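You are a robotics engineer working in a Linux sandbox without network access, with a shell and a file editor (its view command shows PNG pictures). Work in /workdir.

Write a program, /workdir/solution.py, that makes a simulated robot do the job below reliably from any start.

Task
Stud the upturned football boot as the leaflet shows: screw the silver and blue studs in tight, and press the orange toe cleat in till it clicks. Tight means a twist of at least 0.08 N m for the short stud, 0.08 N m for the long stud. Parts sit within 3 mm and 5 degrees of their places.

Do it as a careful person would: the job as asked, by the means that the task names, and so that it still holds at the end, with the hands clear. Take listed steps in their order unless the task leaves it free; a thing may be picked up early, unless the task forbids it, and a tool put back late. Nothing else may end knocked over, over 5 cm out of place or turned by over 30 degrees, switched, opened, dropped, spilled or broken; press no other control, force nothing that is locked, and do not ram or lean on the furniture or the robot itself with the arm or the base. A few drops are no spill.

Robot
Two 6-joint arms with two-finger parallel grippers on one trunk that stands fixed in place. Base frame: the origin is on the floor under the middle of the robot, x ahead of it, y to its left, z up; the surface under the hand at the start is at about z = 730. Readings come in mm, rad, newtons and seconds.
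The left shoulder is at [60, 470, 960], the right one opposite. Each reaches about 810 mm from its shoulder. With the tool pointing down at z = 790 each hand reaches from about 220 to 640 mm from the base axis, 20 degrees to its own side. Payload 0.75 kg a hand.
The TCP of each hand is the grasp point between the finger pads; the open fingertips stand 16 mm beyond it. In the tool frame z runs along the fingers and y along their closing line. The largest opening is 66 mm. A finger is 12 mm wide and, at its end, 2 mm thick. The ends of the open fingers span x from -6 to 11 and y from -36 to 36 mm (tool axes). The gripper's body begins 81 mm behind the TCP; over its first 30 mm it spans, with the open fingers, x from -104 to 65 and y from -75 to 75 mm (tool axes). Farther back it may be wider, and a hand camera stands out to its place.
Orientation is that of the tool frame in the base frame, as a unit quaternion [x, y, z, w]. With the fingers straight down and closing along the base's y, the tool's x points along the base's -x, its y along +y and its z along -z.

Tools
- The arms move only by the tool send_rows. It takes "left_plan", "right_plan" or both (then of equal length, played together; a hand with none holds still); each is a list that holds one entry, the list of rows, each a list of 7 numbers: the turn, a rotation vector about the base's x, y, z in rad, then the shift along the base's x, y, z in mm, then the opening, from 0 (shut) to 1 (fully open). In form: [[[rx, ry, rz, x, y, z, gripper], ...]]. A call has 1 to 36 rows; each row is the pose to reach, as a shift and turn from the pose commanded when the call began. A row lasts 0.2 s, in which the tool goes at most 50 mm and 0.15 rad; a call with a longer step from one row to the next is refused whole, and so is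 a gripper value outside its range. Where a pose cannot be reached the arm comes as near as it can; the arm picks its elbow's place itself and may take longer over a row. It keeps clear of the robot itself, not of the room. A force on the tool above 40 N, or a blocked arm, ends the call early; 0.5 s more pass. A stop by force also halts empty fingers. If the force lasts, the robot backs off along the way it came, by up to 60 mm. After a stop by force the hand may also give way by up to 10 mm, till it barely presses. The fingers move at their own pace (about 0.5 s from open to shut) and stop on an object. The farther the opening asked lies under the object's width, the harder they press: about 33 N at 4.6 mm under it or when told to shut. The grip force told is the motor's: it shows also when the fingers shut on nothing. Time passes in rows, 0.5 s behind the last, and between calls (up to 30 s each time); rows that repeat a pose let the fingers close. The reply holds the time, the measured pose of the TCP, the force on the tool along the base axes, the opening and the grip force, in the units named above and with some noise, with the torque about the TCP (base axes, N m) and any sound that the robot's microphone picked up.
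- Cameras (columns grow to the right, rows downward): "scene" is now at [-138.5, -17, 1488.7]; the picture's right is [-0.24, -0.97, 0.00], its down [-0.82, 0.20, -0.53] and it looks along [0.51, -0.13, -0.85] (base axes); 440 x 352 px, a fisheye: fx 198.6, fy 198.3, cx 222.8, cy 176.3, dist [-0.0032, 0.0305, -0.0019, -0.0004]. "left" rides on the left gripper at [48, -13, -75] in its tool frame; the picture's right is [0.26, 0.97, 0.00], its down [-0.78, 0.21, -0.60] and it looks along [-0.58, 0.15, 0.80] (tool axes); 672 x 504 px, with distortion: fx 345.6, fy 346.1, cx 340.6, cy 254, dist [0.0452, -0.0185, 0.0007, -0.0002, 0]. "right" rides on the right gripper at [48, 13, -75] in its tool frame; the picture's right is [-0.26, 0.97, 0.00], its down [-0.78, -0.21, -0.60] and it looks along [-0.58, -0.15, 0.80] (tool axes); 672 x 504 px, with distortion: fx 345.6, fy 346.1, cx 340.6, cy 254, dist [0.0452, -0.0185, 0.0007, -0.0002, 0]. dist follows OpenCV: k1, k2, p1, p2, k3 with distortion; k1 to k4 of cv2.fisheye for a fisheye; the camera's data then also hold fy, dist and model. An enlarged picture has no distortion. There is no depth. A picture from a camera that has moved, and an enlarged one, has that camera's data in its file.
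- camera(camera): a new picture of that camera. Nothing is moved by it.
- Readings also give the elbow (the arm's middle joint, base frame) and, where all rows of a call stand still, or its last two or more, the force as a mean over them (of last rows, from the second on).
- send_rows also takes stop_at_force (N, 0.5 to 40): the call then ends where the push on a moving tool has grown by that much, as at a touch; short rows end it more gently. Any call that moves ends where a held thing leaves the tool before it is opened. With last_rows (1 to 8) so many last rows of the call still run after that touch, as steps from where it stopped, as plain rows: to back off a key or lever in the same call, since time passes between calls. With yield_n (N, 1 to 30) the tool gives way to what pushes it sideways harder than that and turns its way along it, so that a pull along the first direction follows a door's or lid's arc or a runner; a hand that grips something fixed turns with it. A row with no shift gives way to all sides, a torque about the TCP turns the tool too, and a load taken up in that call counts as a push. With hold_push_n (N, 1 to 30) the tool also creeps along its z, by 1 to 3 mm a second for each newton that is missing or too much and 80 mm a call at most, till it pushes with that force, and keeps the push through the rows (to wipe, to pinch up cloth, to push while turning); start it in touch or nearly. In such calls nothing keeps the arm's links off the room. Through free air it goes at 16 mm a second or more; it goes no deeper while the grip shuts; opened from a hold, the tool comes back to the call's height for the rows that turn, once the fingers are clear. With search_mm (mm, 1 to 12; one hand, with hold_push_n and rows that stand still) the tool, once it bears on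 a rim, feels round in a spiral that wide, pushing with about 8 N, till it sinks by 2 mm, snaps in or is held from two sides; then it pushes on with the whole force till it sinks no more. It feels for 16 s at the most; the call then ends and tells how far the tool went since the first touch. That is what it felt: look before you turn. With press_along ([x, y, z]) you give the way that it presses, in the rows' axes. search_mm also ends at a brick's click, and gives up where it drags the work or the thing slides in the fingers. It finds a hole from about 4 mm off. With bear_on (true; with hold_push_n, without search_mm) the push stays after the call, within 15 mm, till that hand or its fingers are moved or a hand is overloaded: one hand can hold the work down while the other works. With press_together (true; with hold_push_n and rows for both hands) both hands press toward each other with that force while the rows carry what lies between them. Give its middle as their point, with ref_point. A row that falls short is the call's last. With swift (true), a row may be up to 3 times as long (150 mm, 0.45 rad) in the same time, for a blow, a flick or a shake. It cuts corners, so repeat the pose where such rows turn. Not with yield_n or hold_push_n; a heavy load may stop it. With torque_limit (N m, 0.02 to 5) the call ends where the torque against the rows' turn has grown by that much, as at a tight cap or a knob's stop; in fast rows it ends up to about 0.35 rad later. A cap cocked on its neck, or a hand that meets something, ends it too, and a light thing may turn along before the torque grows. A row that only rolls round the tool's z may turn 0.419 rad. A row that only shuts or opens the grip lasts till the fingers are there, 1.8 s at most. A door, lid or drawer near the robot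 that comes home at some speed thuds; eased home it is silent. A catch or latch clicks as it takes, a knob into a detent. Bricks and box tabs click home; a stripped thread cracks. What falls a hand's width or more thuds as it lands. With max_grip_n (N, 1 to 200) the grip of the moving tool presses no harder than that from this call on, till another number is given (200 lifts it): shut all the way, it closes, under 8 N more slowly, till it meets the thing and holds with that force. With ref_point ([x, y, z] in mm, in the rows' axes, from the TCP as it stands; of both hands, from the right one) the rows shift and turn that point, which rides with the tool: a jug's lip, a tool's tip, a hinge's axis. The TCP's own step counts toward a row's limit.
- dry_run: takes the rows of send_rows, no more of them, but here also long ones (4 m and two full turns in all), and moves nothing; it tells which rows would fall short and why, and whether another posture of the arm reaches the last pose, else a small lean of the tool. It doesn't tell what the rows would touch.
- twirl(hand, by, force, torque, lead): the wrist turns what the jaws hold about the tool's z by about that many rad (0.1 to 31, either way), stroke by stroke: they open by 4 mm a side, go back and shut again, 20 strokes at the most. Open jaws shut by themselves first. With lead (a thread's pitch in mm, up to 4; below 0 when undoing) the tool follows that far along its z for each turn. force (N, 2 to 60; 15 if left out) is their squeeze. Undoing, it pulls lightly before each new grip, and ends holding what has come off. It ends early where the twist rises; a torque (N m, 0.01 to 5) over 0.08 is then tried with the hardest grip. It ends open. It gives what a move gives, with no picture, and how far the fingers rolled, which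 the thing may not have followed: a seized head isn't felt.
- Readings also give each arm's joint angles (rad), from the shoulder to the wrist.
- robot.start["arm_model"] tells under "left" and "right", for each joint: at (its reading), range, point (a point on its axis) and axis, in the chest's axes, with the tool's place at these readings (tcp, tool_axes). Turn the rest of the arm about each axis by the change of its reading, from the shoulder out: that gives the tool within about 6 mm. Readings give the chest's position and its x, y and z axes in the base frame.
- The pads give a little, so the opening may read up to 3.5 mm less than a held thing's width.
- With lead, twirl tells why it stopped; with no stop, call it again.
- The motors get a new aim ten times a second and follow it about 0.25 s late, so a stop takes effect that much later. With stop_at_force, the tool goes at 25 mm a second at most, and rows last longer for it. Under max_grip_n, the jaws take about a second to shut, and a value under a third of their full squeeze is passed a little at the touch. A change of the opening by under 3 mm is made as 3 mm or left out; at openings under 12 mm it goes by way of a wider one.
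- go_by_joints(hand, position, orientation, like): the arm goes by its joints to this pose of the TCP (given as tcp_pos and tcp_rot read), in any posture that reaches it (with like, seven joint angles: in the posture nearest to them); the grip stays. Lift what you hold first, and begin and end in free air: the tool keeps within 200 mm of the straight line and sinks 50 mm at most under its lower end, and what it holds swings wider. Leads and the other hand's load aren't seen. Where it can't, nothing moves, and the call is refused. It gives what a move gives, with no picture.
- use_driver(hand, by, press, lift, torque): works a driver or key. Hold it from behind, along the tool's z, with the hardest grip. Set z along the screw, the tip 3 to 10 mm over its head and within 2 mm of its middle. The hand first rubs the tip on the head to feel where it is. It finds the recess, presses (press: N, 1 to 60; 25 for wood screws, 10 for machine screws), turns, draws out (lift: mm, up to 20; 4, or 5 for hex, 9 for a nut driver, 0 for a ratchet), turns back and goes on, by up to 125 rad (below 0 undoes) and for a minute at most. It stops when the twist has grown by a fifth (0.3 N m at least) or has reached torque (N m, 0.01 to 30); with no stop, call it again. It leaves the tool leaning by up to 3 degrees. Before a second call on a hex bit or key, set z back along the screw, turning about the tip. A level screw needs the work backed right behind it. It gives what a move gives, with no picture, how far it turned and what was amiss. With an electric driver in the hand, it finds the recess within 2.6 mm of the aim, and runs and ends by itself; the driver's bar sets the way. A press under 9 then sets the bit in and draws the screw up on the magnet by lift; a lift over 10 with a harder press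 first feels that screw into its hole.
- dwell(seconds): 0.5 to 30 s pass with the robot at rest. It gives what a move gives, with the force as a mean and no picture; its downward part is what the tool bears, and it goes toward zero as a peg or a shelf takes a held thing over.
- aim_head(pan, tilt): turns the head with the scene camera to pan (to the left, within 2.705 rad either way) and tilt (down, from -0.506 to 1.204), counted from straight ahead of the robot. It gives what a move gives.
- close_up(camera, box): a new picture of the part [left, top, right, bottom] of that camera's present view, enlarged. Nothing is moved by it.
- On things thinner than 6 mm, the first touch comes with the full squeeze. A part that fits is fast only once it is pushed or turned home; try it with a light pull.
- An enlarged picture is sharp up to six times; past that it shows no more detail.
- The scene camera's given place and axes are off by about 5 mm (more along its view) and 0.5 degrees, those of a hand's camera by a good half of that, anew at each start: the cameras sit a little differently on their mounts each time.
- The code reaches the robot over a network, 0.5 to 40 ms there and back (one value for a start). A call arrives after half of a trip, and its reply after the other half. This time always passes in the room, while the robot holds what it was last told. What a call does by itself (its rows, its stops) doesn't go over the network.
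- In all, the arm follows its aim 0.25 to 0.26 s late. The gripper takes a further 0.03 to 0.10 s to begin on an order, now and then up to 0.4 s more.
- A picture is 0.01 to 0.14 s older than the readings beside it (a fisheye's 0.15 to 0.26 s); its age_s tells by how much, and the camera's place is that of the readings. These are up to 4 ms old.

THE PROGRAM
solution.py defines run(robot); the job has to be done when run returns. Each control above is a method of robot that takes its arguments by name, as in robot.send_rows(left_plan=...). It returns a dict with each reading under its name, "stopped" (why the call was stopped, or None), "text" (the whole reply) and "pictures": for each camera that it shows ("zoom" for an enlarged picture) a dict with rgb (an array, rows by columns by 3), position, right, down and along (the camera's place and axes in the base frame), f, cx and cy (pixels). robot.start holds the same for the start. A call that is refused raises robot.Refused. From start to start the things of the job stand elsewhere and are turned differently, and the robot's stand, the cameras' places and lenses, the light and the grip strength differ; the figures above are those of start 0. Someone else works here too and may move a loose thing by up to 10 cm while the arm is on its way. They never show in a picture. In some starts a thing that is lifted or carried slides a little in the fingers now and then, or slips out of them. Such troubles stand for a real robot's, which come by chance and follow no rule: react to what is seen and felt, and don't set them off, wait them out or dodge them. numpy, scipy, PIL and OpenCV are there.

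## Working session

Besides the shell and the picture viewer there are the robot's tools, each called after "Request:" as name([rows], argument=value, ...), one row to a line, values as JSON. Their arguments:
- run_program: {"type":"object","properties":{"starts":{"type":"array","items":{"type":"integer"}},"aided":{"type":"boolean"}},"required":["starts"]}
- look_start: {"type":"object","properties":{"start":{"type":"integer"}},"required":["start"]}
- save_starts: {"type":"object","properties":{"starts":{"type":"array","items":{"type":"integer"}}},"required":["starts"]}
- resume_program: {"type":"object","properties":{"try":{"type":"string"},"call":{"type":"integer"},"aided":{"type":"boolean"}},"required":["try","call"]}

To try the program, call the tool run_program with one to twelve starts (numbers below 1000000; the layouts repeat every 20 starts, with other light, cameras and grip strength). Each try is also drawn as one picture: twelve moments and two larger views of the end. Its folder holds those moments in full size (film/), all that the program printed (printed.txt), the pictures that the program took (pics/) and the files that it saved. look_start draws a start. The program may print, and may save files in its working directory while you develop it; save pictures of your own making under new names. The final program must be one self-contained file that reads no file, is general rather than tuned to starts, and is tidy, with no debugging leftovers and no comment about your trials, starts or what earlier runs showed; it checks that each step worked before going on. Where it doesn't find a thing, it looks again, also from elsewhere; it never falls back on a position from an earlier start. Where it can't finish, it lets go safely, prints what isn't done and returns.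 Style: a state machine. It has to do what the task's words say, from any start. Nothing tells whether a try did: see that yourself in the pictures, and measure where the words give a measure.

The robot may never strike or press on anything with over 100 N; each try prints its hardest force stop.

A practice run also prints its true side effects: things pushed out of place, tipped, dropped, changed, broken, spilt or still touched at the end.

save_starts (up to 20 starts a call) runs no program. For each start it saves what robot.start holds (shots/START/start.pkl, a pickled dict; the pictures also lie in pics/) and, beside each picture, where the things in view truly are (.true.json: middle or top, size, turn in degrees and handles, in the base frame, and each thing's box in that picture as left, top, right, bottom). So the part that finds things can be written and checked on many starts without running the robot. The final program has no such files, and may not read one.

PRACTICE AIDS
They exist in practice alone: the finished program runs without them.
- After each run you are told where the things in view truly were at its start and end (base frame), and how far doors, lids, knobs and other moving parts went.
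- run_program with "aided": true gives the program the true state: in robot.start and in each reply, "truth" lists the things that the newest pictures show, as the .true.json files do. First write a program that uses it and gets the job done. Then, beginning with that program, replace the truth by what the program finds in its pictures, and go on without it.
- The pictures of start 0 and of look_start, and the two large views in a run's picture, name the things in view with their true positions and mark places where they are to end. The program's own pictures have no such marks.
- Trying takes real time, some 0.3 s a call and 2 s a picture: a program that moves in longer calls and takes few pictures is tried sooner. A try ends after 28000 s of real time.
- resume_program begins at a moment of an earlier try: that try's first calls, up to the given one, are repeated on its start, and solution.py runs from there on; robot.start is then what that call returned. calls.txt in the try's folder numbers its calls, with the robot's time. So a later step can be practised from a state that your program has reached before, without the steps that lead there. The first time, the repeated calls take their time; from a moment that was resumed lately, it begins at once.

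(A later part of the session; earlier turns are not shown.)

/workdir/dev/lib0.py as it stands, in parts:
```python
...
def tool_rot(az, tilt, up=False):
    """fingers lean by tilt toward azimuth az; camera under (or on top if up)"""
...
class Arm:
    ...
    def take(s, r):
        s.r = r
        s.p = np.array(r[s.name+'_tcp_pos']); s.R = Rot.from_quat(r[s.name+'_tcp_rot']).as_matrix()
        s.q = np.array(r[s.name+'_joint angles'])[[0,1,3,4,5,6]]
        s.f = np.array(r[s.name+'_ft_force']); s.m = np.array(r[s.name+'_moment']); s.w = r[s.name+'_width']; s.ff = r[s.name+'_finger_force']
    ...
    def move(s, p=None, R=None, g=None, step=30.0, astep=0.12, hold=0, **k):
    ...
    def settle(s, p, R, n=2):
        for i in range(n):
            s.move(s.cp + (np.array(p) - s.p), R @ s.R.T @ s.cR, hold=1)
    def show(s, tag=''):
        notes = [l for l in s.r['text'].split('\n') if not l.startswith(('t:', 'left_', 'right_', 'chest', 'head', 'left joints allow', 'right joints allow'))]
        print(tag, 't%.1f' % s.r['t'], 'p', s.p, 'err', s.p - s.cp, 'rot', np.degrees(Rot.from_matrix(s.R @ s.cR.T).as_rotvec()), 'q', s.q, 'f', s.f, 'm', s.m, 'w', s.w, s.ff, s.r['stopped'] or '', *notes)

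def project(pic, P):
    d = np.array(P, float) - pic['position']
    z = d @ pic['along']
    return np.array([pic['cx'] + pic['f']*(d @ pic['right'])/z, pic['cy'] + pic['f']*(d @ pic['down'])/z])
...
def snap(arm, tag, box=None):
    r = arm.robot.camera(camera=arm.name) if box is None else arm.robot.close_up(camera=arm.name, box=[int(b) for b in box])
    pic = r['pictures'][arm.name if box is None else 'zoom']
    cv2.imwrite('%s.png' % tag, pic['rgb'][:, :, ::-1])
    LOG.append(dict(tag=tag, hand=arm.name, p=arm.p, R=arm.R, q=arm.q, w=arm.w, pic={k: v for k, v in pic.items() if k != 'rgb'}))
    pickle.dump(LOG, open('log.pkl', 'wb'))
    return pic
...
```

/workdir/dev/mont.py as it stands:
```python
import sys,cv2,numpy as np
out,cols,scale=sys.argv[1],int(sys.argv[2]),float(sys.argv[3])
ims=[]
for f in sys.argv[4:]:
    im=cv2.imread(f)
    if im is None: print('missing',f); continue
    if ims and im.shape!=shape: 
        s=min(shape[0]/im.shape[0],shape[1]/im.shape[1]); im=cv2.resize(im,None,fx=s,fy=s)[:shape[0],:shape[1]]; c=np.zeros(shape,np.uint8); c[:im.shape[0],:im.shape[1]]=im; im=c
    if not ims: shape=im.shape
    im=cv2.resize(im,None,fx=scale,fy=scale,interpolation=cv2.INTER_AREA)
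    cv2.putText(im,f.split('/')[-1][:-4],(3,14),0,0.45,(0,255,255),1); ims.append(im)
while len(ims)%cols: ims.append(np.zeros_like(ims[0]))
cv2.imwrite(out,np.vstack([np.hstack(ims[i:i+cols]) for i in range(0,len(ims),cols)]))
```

View /workdir/pics/m.png

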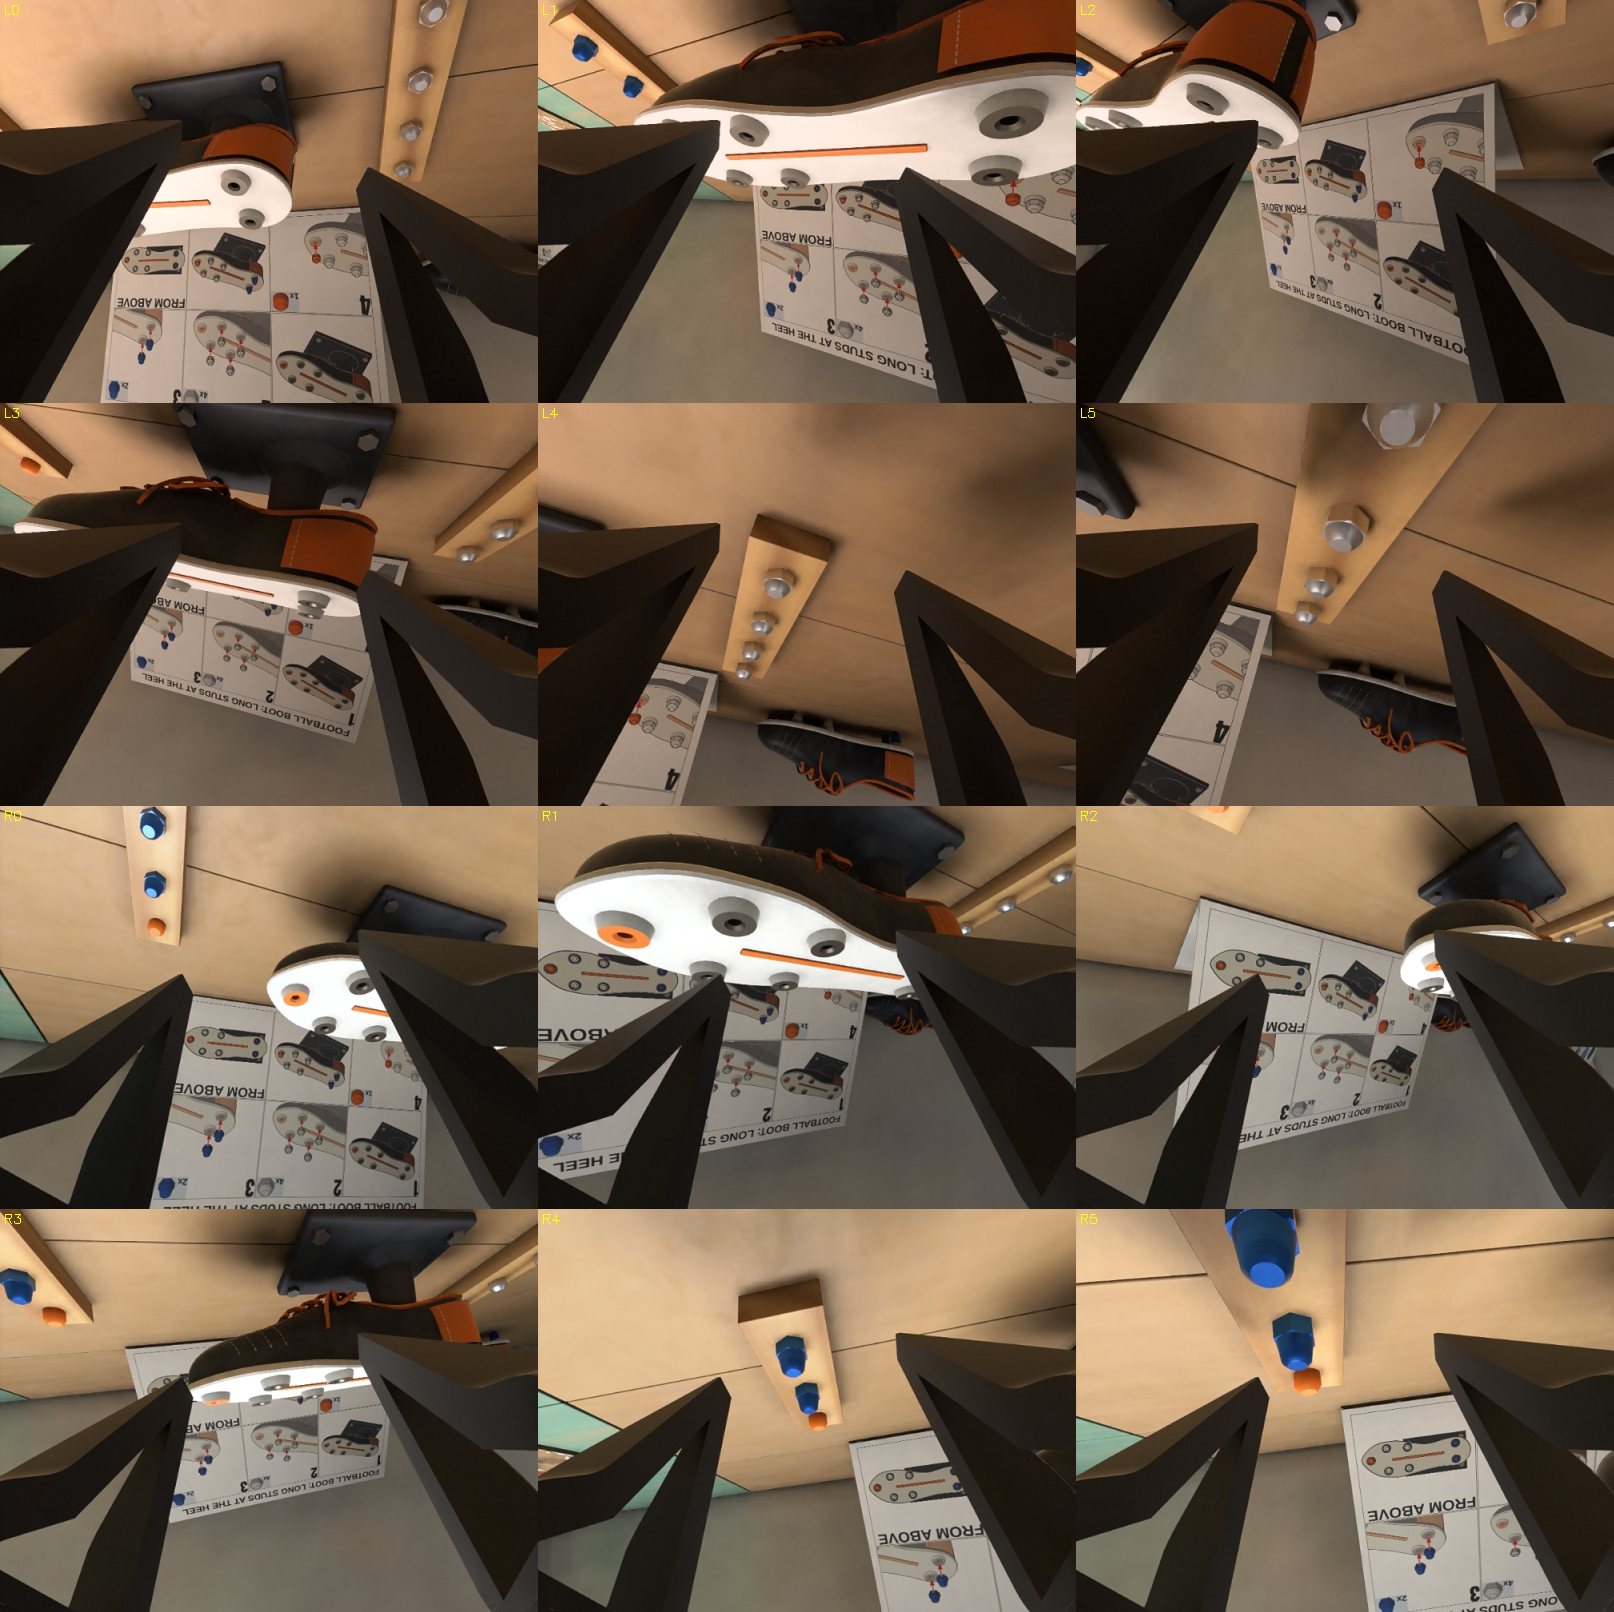

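View /workdir/pics/m2.png

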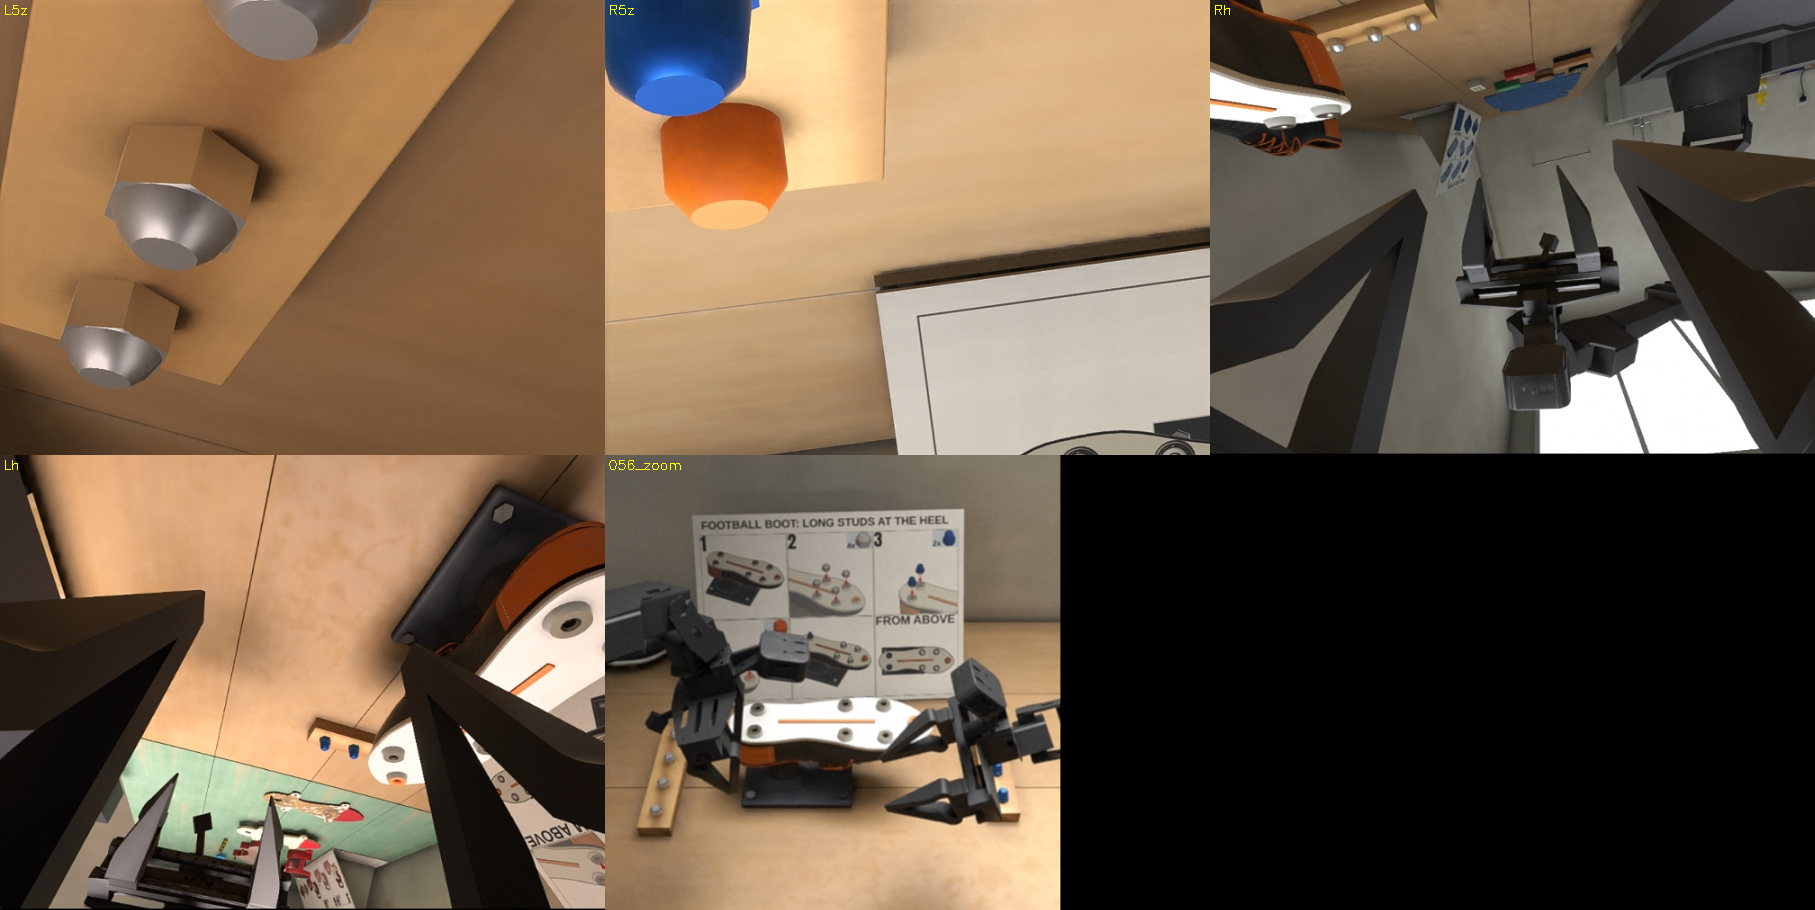

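```bash
cd /workdir && cat >> dev/lib0.py <<'EOF'

class Chain:
    def __init__(s, start, hand):
        m = start['arm_model'][hand]; k = [0,1,3,4,5,6]
        c = np.array(start['chest position']); A = np.array(start['chest axes']).T
        s.q0 = np.array(m['at'])[k]; s.lim = np.array(m['range'])[k]
        s.pt = np.array(m['point'])[k] @ A.T + c
        ax = np.array(m['axis'])[k] @ A.T; s.ax = ax/np.linalg.norm(ax, axis=1)[:, None]
        s.p0 = A @ np.array(m['tcp']) + c; s.R0 = Rot.from_matrix(A @ np.array(m['tool_axes']).T).as_matrix()
    def fk(s, q, jac=False):
        R, t = np.eye(3), np.zeros(3); axes, pts = [], []
        for a, p, d in zip(s.ax, s.pt, np.array(q) - s.q0):
            axes.append(R @ a); pts.append(R @ p + t)
            Q = cv2.Rodrigues(a*d)[0]
            t = t + R @ (p - Q @ p); R = R @ Q
        p = R @ s.p0 + t; R = R @ s.R0
        if not jac: return p, R
        axes, pts = np.array(axes), np.array(pts)
        return p, R, np.vstack([np.cross(axes, p - pts).T, axes.T])
    def ik(s, p, R, q):
        q = np.array(q, float); W = np.array([1,1,1,200,200,200.])
        for i in range(60):
            p1, R1, J = s.fk(q, True)
            e = np.r_[p - p1, cv2.Rodrigues(R @ R1.T)[0].ravel()]*W; J = J*W[:, None]
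            if np.abs(e).max() < 0.005: break
            dq = np.linalg.solve(J.T @ J + 4*np.eye(6), J.T @ e)
            q = q + dq*min(1, 0.3/np.abs(dq).max())
        return q, np.linalg.norm(e)
EOF
cat > dev/t1.py <<'EOF'
exec(open('dev/lib0.py').read())
st=pickle.load(open('shots/0/start.pkl','rb'))
C={h:Chain(st,h) for h in ('left','right')}
for e in pickle.load(open('runs/004_start0/log.pkl','rb')):
    p,R=C[e['hand']].fk(e['q'])
    pic=e['pic']; Rc=np.column_stack([pic['right'],pic['down'],pic['along']])
    print(e['tag'],p-e['p'],np.degrees(Rot.from_matrix(R@e['R'].T).as_rotvec()), e['R'].T@(pic['position']-e['p']), np.degrees(Rot.from_matrix(e['R'].T@Rc).as_rotvec()))
EOF
python3 dev/t1.py
cat > dev/e2.py <<'EOF'
def zoom_at(arm, tag, P, half):
    pic = dict(position=arm.p + arm.R @ np.array([48, -13 if arm.name=='left' else 13, -75]), f=345.6, cx=340.6, cy=254)
    s = 1 if arm.name=='left' else -1
    pic.update(right=arm.R @ [0.26*s,0.97,0], down=arm.R @ [-0.78,0.21*s,-0.6], along=arm.R @ [-0.58,0.15*s,0.8])
    u, v = project(pic, P)
    u = min(max(u, half), 672-half); v = min(max(v, 0.75*half), 504-0.75*half)
    return snap(arm, tag, (u-half, v-0.75*half, u+half, v+0.75*half))
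def run(robot):
    L, Rr = Arm(robot, 'left'), Arm(robot, 'right')
    robot.aim_head(pan=0.0, tilt=0.7)
    robot.send_rows(left_plan=[[[0,0,0,0,0,0,1]]])
    snap(L, 'Lopen', (200,130,500,300))
    L.move(g=0.25, hold=4); snap(L, 'L16', (280,150,400,240)); L.show()
    L.move(g=0.0, hold=4); snap(L, 'Lshut', (280,150,400,240)); L.show(); snap(L, 'Lshut1')
    n = 0
    for A, s in ((L,1),(Rr,-1)):
        if s < 0: A.move((380,-300,1000), g=0)
        for i, (p, az, t) in enumerate([((480,120,960),-20,25), ((520,60,960),-20,40), ((550,80,940),-60,35), ((500,0,960),-20,45),((560,20,920),-40,45),((590,140,950),-70,35)]):
            R = tool_rot(az*s, t); p = np.array(p)*[1,s,1] + [0,20*(s<0),0]
            A.move(p, R); A.settle(p, R, 1); A.show('%s%d' % (A.name, i))
            snap(A, '%s%d' % (A.name, i))
            if i in (1, 4):
                zoom_at(A, '%s%dz' % (A.name, i), (565,120 if s>0 else -80,850), 85)
        A.move((400,250*s,1000), tool_rot(0,0))
EOF
cat dev/lib0.py dev/e2.py > solution.py
```

```text
L0 [ 0.01 -0.19  0.28] [-0.01 -0.03 -0.06] [ 48.61 -12.95 -75.39] [-31.21 -23.99  72.4 ]
L1 [0.63 0.24 0.42] [0.   0.04 0.07] [ 48.14 -13.33 -75.43] [-31.2  -23.87  72.36]
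L2 [ 0.16 -0.67  0.61] [-0.03 -0.13 -0.13] [ 47.89 -13.2  -75.59] [-31.32 -24.01  72.37]
L3 [ 0.38 -0.05 -0.13] [0.03 0.01 0.01] [ 48.01 -13.12 -75.5 ] [-31.31 -23.92  72.38]
L4 [ 0.09  0.12 -0.06] [-0.02  0.05  0.  ] [ 48.44 -12.52 -75.54] [-31.18 -23.98  72.25]
L5 [-0.23  0.    0.04] [-0.02 -0.   -0.03] [ 48.35 -12.41 -75.43] [-31.22 -24.01  72.3 ]
L5z [-0.23  0.    0.04] [-0.02 -0.   -0.03] [ 48.35 -12.41 -75.43] [-31.22 -24.01  72.31]
R0 [ 0.27 -0.08 -0.41] [-0.08 -0.04 -0.01] [ 49.05  12.75 -74.86] [-25.68 -33.43 100.61]
R1 [ 0.32 -0.28 -0.22] [-0.12  0.04  0.02] [ 48.6   12.97 -75.01] [-25.66 -33.27 100.7 ]
R2 [ 0.22  0.16 -0.17] [ 0.07 -0.01  0.11] [ 49.03  12.66 -75.11] [-25.89 -33.27 100.67]
R3 [0.54 0.01 0.42] [ 0.03 -0.1   0.07] [ 48.78  12.37 -75.26] [-25.86 -33.34 100.69]
R4 [-0.05  0.13 -0.18] [-0.12  0.01  0.1 ] [ 48.88  12.32 -74.89] [-25.73 -33.37 100.56]
R5 [0.44 0.49 0.47] [ 0.11 -0.08  0.05] [ 48.66  12.35 -75.2 ] [-25.82 -33.28 100.66]
R5z [0.44 0.49 0.47] [ 0.11 -0.08  0.05] [ 48.66  12.35 -75.2 ] [-25.82 -33.28 100.66]
Rh [-0.29  0.23 -0.28] [-0.13 -0.03 -0.01] [ 47.98  12.42 -74.6 ] [-26.07 -33.3  100.48]
Lh [ 0.1  -0.13  0.13] [ 0.02 -0.03 -0.08] [ 48.23 -13.42 -75.42] [-31.2  -23.92  72.41]
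```

Request:
run_program(starts=[0], aided=true)

```text
start 0: the program ran to its end; ended at 46 s after 51 calls; force stops 0; side effects: none; picture: runs/005_start0/film.png
truly, at the start (base frame, mm): short stud middle [485.0, 255.0, 754.0], turned -90.0 degrees; short stud middle [533.0, 255.0, 754.0], turned -90.0 degrees; short stud middle [581.0, 255.0, 754.0], turned -90.0 degrees; short stud middle [629.0, 255.0, 754.0], turned -90.0 degrees; new footbed middle [572.0, -760.0, 748.0], turned 0.0 degrees
truly, at the end (base frame, mm): long stud middle [509.0, -215.0, 757.0], turned -90.0 degrees; long stud middle [557.0, -215.0, 757.0], turned -90.0 degrees; flaking footbed middle [597.0, -530.0, 732.0], turned 0.0 degrees
 t3.7 p [ 315.7  160.5 1055. ] err [-0.1 -0.1  0. ] rot [-0.   -0.11 -0.  ] q [0.88 0.15 1.4  0.   1.61 0.88] f [-0.2 -0.5  0.3] m [ 0.05 -0.05  0.02] w 16.6 0.0 
 t5.4 p [ 315.4  160.3 1054.9] err [-0.4 -0.3 -0.1] rot [-0.11  0.    0.  ] q [0.88 0.15 1.4  0.   1.61 0.88] f [-0.2 -0.5  0.1] m [ 0.05 -0.03 -0.01] w 0.0 25.7 
left0 t8.3 p [481.9 120.3 958.4] err [-3.5  3.1  1.2] rot [-0.04  0.39 -0.49] q [ 0.75  0.42  1.38 -0.21  0.94  0.48] f [-7.2  6.  -1.3] m [-0.09  0.   -0.02] w 0.0 25.7 
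left1 t10.4 p [521.6  59.5 960.9] err [-2.6  3.8 -2.3] rot [-0.04  0.56 -0.38] q [ 0.82  0.55  1.26 -0.46  0.73  0.73] f [-5.3  6.7  0.3] m [-0.01  0.08  0.04] w 0.0 25.6 
left2 t13.1 p [550.7  82.3 938.4] err [-2.3  3.6 -4. ] rot [-0.33  1.31 -0.64] q [ 0.59  0.65  1.13  0.35  0.84 -0.63] f [-8.8  5.8 -0.9] m [ 0.06  0.17 -0.06] w 0.0 25.7 
left3 t15.8 p [500.2  -0.3 960.7] err [-3.3  3.4 -3. ] rot [ 0.06  0.3  -0.64] q [ 0.94  0.65  1.13 -0.61  0.76  0.91] f [-6.5 10.4 -1. ] m [-0.18 -0.01 -0.1 ] w 0.0 25.4 
left4 t18.2 p [561.2  22.3 918.3] err [-2.9  4.6 -5. ] rot [ 0.09  0.92 -0.77] q [ 0.74  0.72  1.13 -0.05  0.5   0.07] f [-7.5  8.6  0. ] m [0.09 0.14 0.  ] w 0.0 25.5 
left5 t20.7 p [589.  139.8 949.3] err [-4.2 -1.5 -2.7] rot [-0.55  1.83 -0.66] q [ 0.42  0.72  0.97  0.5   1.07 -0.96] f [-4.8  2.4 -0.6] m [ 0.01  0.24 -0.06] w 0.0 26.0 
right0 t30.0 p [480.3 -96.8 960.2] err [-5.6 -1.3 -2.2] rot [-1.19  0.19 -0.27] q [ 0.79  0.47  1.3  -0.22  0.98  0.52] f [-7.4 -6.8 -1.6] m [-0.03 -0.03 -0.02] w 0.0 25.8 
right1 t32.1 p [521.1 -38.8 960.9] err [-1.5 -3.3 -4.8] rot [-1.4   0.13 -0.56] q [ 0.85  0.61  1.16 -0.46  0.79  0.73] f [-7.1 -8.3 -1.8] m [-0.09 -0.02  0.01] w 0.0 25.9 
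right2 t34.9 p [550.4 -60.3 939.2] err [-3.5 -0.6 -2.9] rot [-0.58  0.24 -0.23] q [ 0.62  0.7   1.04  0.32  0.87 -0.56] f [-9.2 -6.1 -0.7] m [-0.06  0.01  0.05] w 0.0 25.8 
right3 t37.7 p [498.6  22.6 960.5] err [-4.4  0.3 -6.7] rot [-1.15 -0.07 -0.22] q [ 0.97  0.72  1.   -0.59  0.83  0.89] f [ -7.9 -11.2  -1.8] m [ 0.05 -0.15  0.12] w 0.0 25.8 
right4 t39.9 p [558.7   0.9 913.8] err [ -1.7  -0.7 -12.7] rot [-1.4   0.36 -0.38] q [ 0.77  0.79  1.02 -0.08  0.56  0.12] f [-5.3 -4.8 -1.2] m [-0.09  0.08 -0.02] w 0.0 26.0 
right5 t42.6 p [ 589.2 -120.1  938.3] err [ -4.2   0.1 -30.9] rot [-1.32  2.46 -0.3 ] q [ 0.46  0.77  0.9   0.47  1.07 -0.9 ] f [-2.2 -0.6 -3.8] m [-0.01 -0.11 -0.05] w 0.0 25.5
```

```bash
cd /workdir/runs/005_start0 && python3 ../../dev/mont.py /workdir/pics/m.png 4 0.7 left?.png right?.png; python3 ../../dev/mont.py /workdir/pics/m2.png 3 0.9 Lopen.png L16.png Lshut.png left1z.png left4z.png right1z.png
```

```text
(no output)
```

View /workdir/pics/m.png

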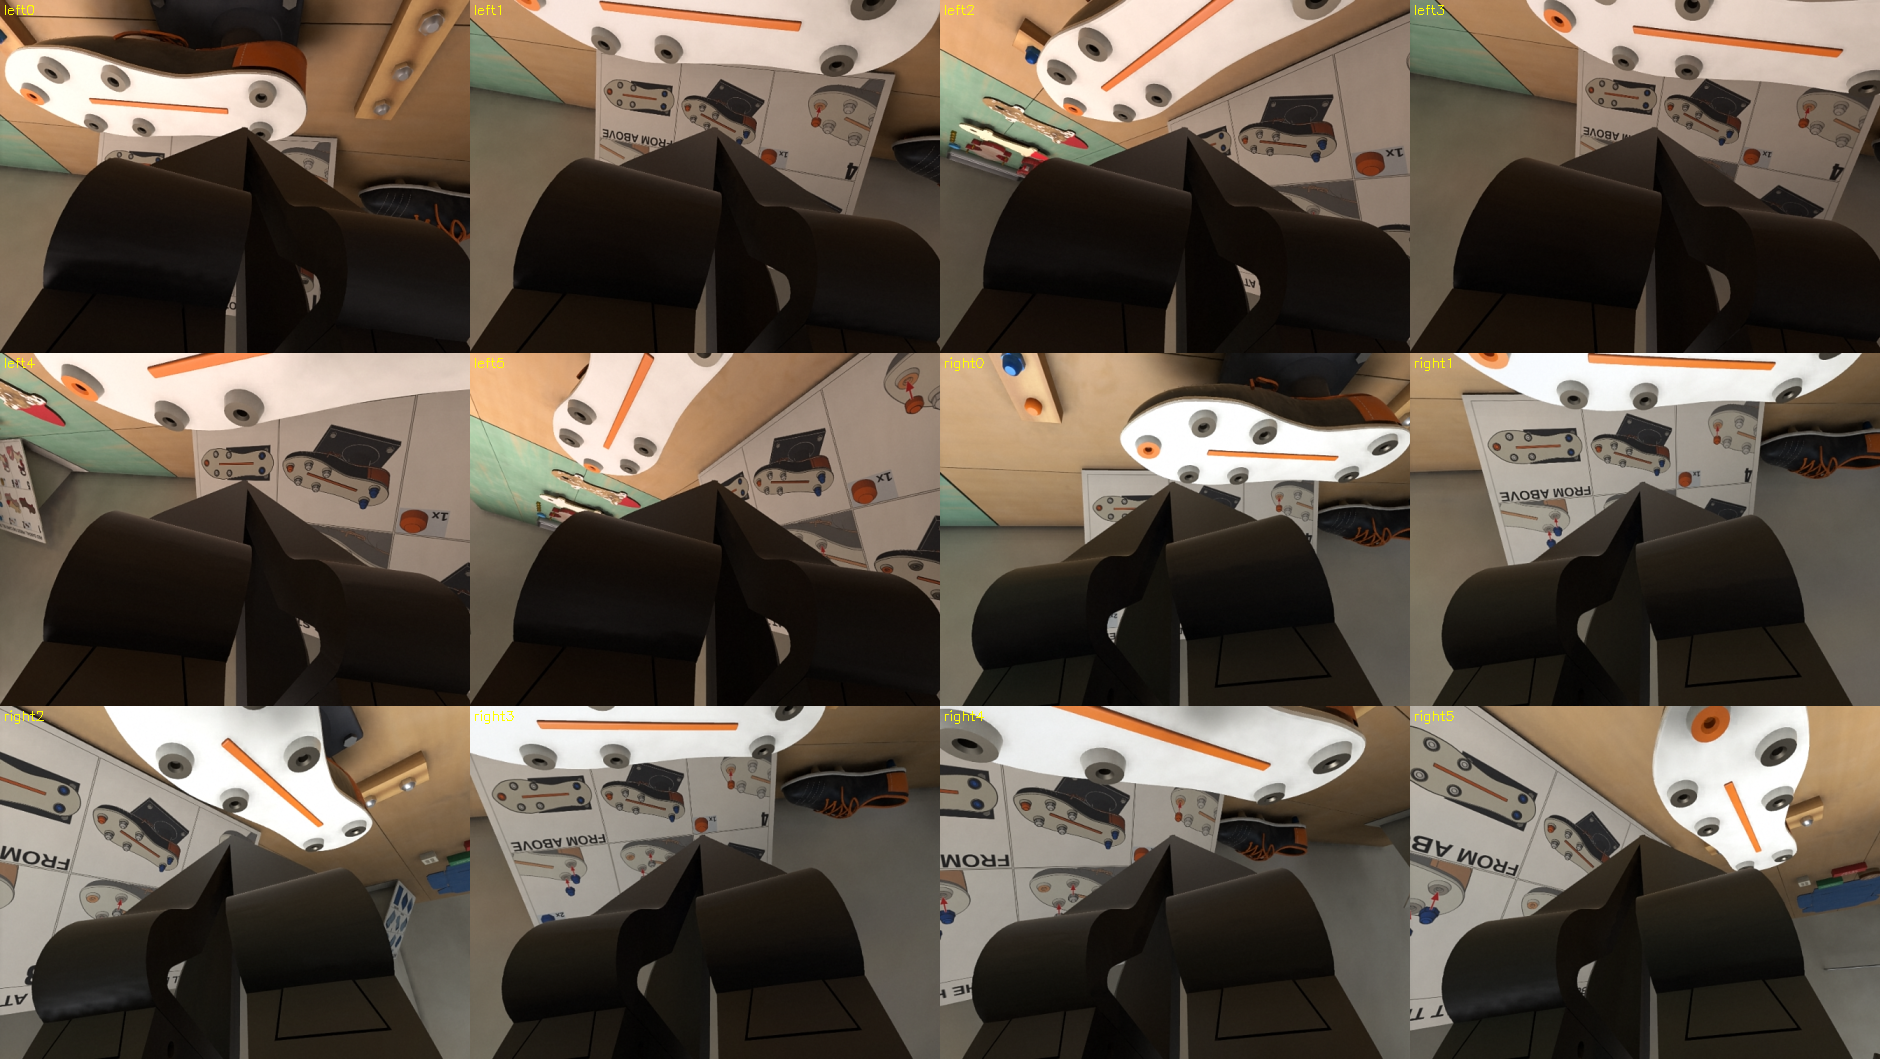

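View /workdir/pics/m2.png

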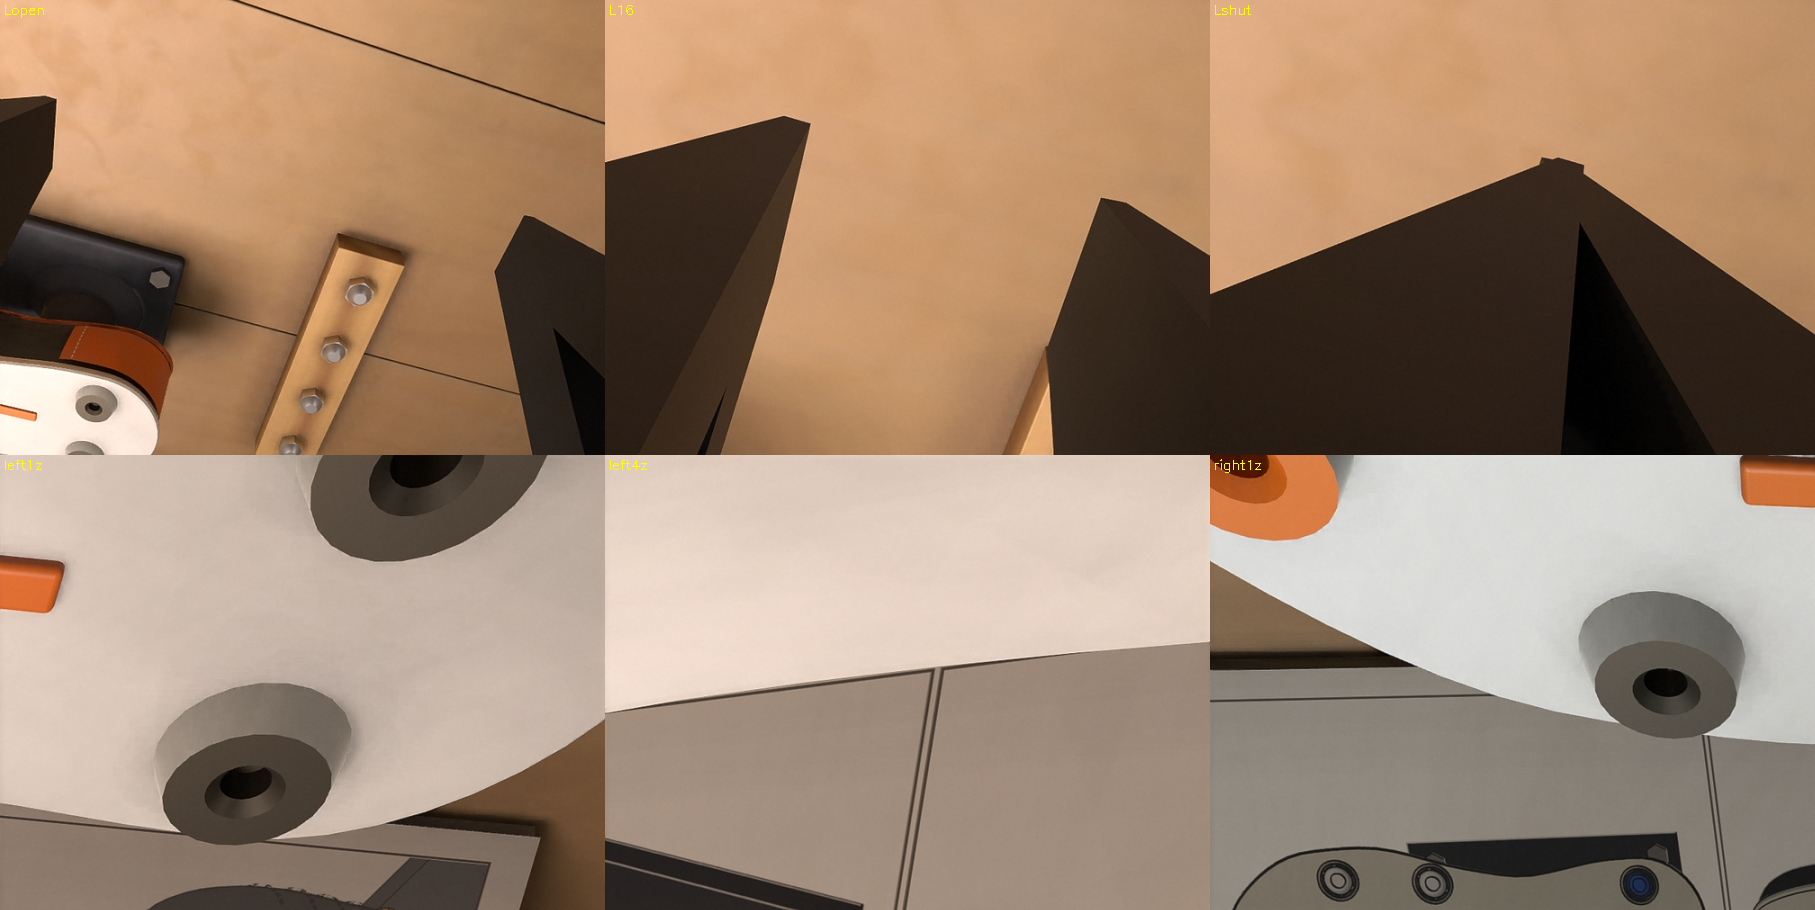

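```bash
cd /workdir && cat > dev/ba.py <<'EOF'
exec(open('dev/lib0.py').read())
from scipy.optimize import least_squares
from scipy.ndimage import map_coordinates, gaussian_filter
def proj(pic,Rc,c,P):
    X=(np.atleast_2d(P)-c)@Rc; x,y=X[:,0]/X[:,2],X[:,1]/X[:,2]
    if pic.get('model')=='radial':
        k1,k2,p1,p2,k3=pic['dist']; r2=x*x+y*y; k=1+k1*r2+k2*r2*r2
        x,y=x*k+2*p1*x*y+p2*(r2+2*x*x), y*k+p1*(r2+2*y*y)+2*p2*x*y
    return np.c_[pic['cx']+pic['f']*x,pic['cy']+pic.get('fy',pic['f'])*y]
L={e['tag']:dict(e,run=r) for r in ('004','005') for e in pickle.load(open(f'runs/{r}_start0/log.pkl','rb'))}
picks={'left0':(0,0,.7,dict(toe=(33,95),fn=(51,71),mn=(113,78),hn=(261,97),ff=(95,125),mf=(143,129),hf=(260,134))),
'right0':(940,353,.7,dict(toe=(1148,450),fn=(1203,427),mn=(1264,434),hn=(1385,445),ff=(1188,477),mf=(1237,478),hf=(1347,478))),
'left5':(470,353,.7,dict(mn=(578,414),fn=(571,440),toe=(592,468),ff=(628,468),mf=(644,448))),
'right5':(1410,706,.7,dict(toe=(1710,723),fn=(1778,750),mn=(1779,801),ff=(1681,797),mf=(1707,829),hn=(1785,857))),
'left2':(940,0,.7,dict(mn=(1093,49),fn=(1059,73),toe=(1073,109),ff=(1122,115),mf=(1157,98))),
'right2':(0,706,.7,dict(ff=(175,766),mn=(302,759),mf=(235,803),hn=(355,832),hf=(320,847))),
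'R1':(538,806,.8,dict(toe=(625,936),fn=(733,923),mn=(826,948),ff=(708,976),mf=(784,982),hf=(907,996))),
'L1':(538,0,.8,dict(hn=(1011,120),hf=(993,177),mn=(746,136),ff=(738,181),mf=(793,182))),
'left3':(1410,0,.7,dict(toe=(1557,20),ff=(1623,60),mf=(1687,69),mn=(1692,4))),
'right3':(470,706,.7,dict(ff=(538,757),mf=(614,758),hf=(763,752),hn=(788,708))),
}
names=['hn','hf','mn','mf','fn','ff','toe']
P0=np.array([[545,119,850],[589,119,850],[541,0,850],[597,0,850],[538,-53,850],[595,-53,850],[564,-94,850.]])
tags=list(picks)
def cam(t,d):
    pic=L[t]['pic']; Rc=Rot.from_matrix(np.column_stack([pic['right'],pic['down'],pic['along']])).as_matrix()
    return pic,Rot.from_rotvec(d[3:]).as_matrix()@Rc,pic['position']+d[:3]
def res(x):
    P=P0+x[:21].reshape(7,3); out=[]
    for i,t in enumerate(tags):
        d=x[21+6*i:27+6*i]; ox,oy,s,pk=picks[t]
        uv=proj(*cam(t,d),P[[names.index(n) for n in pk]])
        out+=[(uv-(np.array(list(pk.values()))-[ox,oy])/s).ravel()/1.5,d[:3]/8,d[3:]/0.05]
    return np.concatenate(out)
s=least_squares(res,np.zeros(21+6*len(tags)))
print(s.cost); print(P0+s.x[:21].reshape(7,3))
for i,t in enumerate(tags): d=s.x[21+6*i:27+6*i]; print(t,d[:3],np.degrees(d[3:]))
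# edge refinement
x=np.r_[s.x,9.5,4.6,11.5,7.0]
G={t:gaussian_filter(np.log(cv2.imread(f"runs/{L[t]['run']}_start0/{t}.png").astype(float)+20),(0.6,0.6,0)) for t in tags}
A=np.linspace(0,2*np.pi,40,endpoint=False); U=np.c_[np.cos(A),np.sin(A),0*A]
def pts(x,k,ring):
    P=(P0+x[:21].reshape(7,3))[k]; rt,rc,rb,h=x[-4:]
    return P+U*[rt,rc,rb][ring]-[0,0,h*(ring==2)]
for it,rng in enumerate([4,3,2,1.5,1.5]):
    obs=[]
    for i,t in enumerate(tags):
        c=cam(t,x[21+6*i:27+6*i])
        for n in picks[t][3]:
            k=names.index(n)
            for ring in (0,2):
                X=pts(x,k,ring); uv=proj(*c,X); tg=np.roll(uv,-1,0)-np.roll(uv,1,0); nn=np.c_[tg[:,1],-tg[:,0]]; nn/=np.linalg.norm(nn,axis=1)[:,None]
                v=c[2]-X; v/=np.linalg.norm(v,axis=1)[:,None]
                ok=np.ones(40,bool) if ring==0 else ((U+[0,0,0.28])*v).sum(1)>0.15
                o=np.arange(-rng,rng+.01,.25); S=uv[:,None]+o[None,:,None]*nn[:,None]
                pr=np.stack([map_coordinates(G[t][:,:,ch],[S[...,1],S[...,0]],order=3,mode='nearest') for ch in range(3)],-1)
                g=np.linalg.norm(np.gradient(np.exp(pr),axis=1),axis=2); j=g.argmax(1)
                ok&=(j>0)&(j<len(o)-1)&(g.max(1)>2)&(uv[:,1]>3)&(uv[:,0]>3)&(uv[:,0]<668)
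                obs.append((i,k,ring,ok,(uv+o[j][:,None]*nn)[ok],nn[ok]))
    def res2(x):
        cs=[cam(t,x[21+6*i:27+6*i]) for i,t in enumerate(tags)]
        out=[((proj(*cs[i],pts(x,k,ring)[ok])-m)*nn).sum(1)/0.4 for i,k,ring,ok,m,nn in obs]
        D=x[21:-4].reshape(-1,6)
        return np.concatenate(out+[(D[:,:3]/8).ravel(),(D[:,3:]/0.05).ravel()])
    s=least_squares(res2,x,loss='soft_l1',max_nfev=15); x=s.x; print(np.median(np.abs(s.fun))*0.4,x[-4:])
P=P0+x[:21].reshape(7,3); print(P)
c=P[6]; u,sv,vt=np.linalg.svd(P-P.mean(0)); n=vt[2]*np.sign(vt[2][2]); e=P[6]-P[:2].mean(0); e-=n*(e@n); e/=np.linalg.norm(e)
print(n,e); print((P-P[:2].mean(0))@np.column_stack([e,np.cross(n,e),n]))
for i,t in enumerate(tags):
    d=x[21+6*i:27+6*i]; e=L[t]; dR=Rot.from_rotvec(d[3:]).as_matrix(); tcp=e['pic']['position']+d[:3]+dR@(e['p']-e['pic']['position'])
    print(t,d[:3],np.degrees(d[3:]),'tcp',tcp-e['p'],'tool',e['R'].T@np.degrees(d[3:]))
EOF
time python3 dev/ba.py
```

```text
30.545865229297267
[[537.1  117.86 860.41]
 [577.39 116.36 861.75]
 [532.19  -0.96 854.72]
 [589.46  -2.13 853.75]
 [528.53 -54.36 852.46]
 [589.59 -55.12 852.42]
 [555.65 -96.42 851.95]]
left0 [ 8.14 -1.43 -2.23] [-2.78  1.84  1.85]
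right0 [-2.54  0.11  1.43] [ 1.06 -1.86  1.12]
left5 [ 5.91 -1.84  6.5 ] [-1.58  1.1   1.83]
right5 [ -1.63  -2.13 -11.16] [ 0.14 -1.57  0.11]
left2 [ 2.23 -2.86  1.94] [-2.08  1.68  3.3 ]
right2 [-6.18 -0.53  0.24] [-0.76 -1.83 -0.31]
R1 [-10.43   3.65  -1.86] [ 0.88 -3.08  1.36]
L1 [ 7.29 -2.11 -0.04] [-1.17  1.8   2.37]
left3 [ 2.27 -1.99 -4.02] [-1.83  1.34  1.89]
right3 [-5.07  9.12  9.2 ] [ 0.14 -1.34  1.24]
0.7543995246173318 [ 9.51  4.6  11.44  6.96]
0.4081998739087263 [ 9.57  4.6  11.07  6.34]
0.10354026909139002 [ 9.64 60.54 11.29  6.19]
0.04387113769996401 [  9.64 202.9   11.32   6.16]
0.01258362408713272 [   9.64 -416.31   11.33    6.16]
[[540.52 116.5  855.78]
 [583.25 116.26 855.76]
 [533.77  -4.63 855.62]
 [590.73  -5.03 855.64]
 [529.43 -57.57 855.58]
 [590.43 -57.96 855.62]
 [556.64 -99.45 855.58]]
[-0. -0.  1.] [-0.02 -1.   -0.  ]
[[  0.4  -21.36   0.02]
 [ -0.4   21.36  -0.02]
 [121.66 -25.16  -0.03]
 [120.67  31.79  -0.03]
 [174.68 -28.21  -0.02]
 [173.59  32.78   0.  ]
 [215.89   0.     0.01]]
left0 [ 4.82 -2.26  0.55] [-3.19  2.15  2.58] tcp [ 3.62 -1.59 -1.5 ] tool [ 2.3   0.93 -3.92]
right0 [-5.98  3.26  0.58] [-1.08 -3.51  0.82] tcp [-3.47  3.53  5.04] tool [ 1.69 -2.91 -1.69]
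left5 [6.1  0.03 1.25] [-3.17  1.74  2.3 ] tcp [ 8.06 -0.14  4.08] tool [ 0.91 -2.43 -3.41]
right5 [-3.67 -2.97 -2.28] [-2.21 -2.65 -0.13] tcp [-1.86 -4.44 -3.18] tool [ 2.77  1.17 -1.7 ]
left2 [ 5.94 -1.93  0.55] [-3.19  2.1   2.54] tcp [ 7.59 -1.43  2.21] tool [ 1.35 -1.73 -4.03]
right2 [-4.59 -0.42 -1.7 ] [-1.58 -3.06  0.22] tcp [-3.05 -1.14 -0.63] tool [ 2.7  -0.16 -2.14]
R1 [-7.13  3.04 -0.93] [-0.8  -3.22  1.4 ] tcp [-6.44  4.37  2.52] tool [ 1.39 -1.96 -2.69]
L1 [ 6.04 -2.4  -0.42] [-3.04  2.37  2.95] tcp [ 6.82 -0.5  -1.13] tool [ 1.44 -0.17 -4.63]
left3 [ 5.31 -3.   -0.52] [-3.19  2.71  2.14] tcp [ 4.98 -0.92 -3.65] tool [ 1.25  1.46 -4.29]
right3 [-7.75 11.02  2.99] [-1.64 -3.38  1.03] tcp [-7.1  12.1   7.59] tool [ 1.2  -2.62 -2.63]
real	0m25.784s
user	0m30.076s
sys	0m0.182s
```

```bash
cd /workdir && cat > dev/e3.py <<'EOF'
def run(robot):
    L = Arm(robot, 'left'); C = Chain(robot.start, 'left')
    log = []
    def rec(tag):
        qc, e = C.ik(L.cp, L.cR, L.q); qm, e2 = C.ik(L.p, L.R, L.q)
        log.append((tag, L.r['t'], qc, qm, L.q, L.cp, L.p, L.f, L.m))
    R = tool_rot(-45, 55); p = np.array([590, -40, 930.])
    L.move((450,100,980), tool_rot(-30,30), g=0.4); rec('go')
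    L.move(p, R); rec('go')
    for i in range(3): L.take(robot.dwell(seconds=2)); rec('dwell')
    for d, n in (((0,0,3),12), ((0,0,-3),16), ((0,0,3),14), ((1.4,1.4,0),10), ((-1.4,-1.4,0),10), ((-1.4,1.4,0),10), ((1.4,-1.4,0),10)):
        for i in range(n):
            L.move(L.cp + d); rec(str(d))
        L.take(robot.dwell(seconds=3)); rec('dwell')
    pickle.dump(log, open('id.pkl', 'wb'))
EOF
cat dev/lib0.py dev/e3.py > solution.py
```

```text
(no output)
```

Request:
run_program(starts=[0], aided=true)

```text
start 0: the program ran to its end; ended at 95 s after 94 calls; force stops 0; side effects: none; picture: runs/006_start0/film.png
truly, at the start (base frame, mm): short stud middle [485.0, 255.0, 754.0], turned -90.0 degrees; short stud middle [533.0, 255.0, 754.0], turned -90.0 degrees; short stud middle [581.0, 255.0, 754.0], turned -90.0 degrees; short stud middle [629.0, 255.0, 754.0], turned -90.0 degrees; new footbed middle [572.0, -760.0, 748.0], turned 0.0 degrees
truly, at the end (base frame, mm): short stud middle [485.0, 255.0, 754.0], turned -90.0 degrees; short stud middle [533.0, 255.0, 754.0], turned -90.0 degrees; short stud middle [581.0, 255.0, 754.0], turned -90.0 degrees; short stud middle [629.0, 255.0, 754.0], turned -90.0 degrees; leaflet middle [818.0, 23.0, 863.0], turned -87.0 degrees; new footbed middle [572.0, -760.0, 748.0], turned 0.0 degrees
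```

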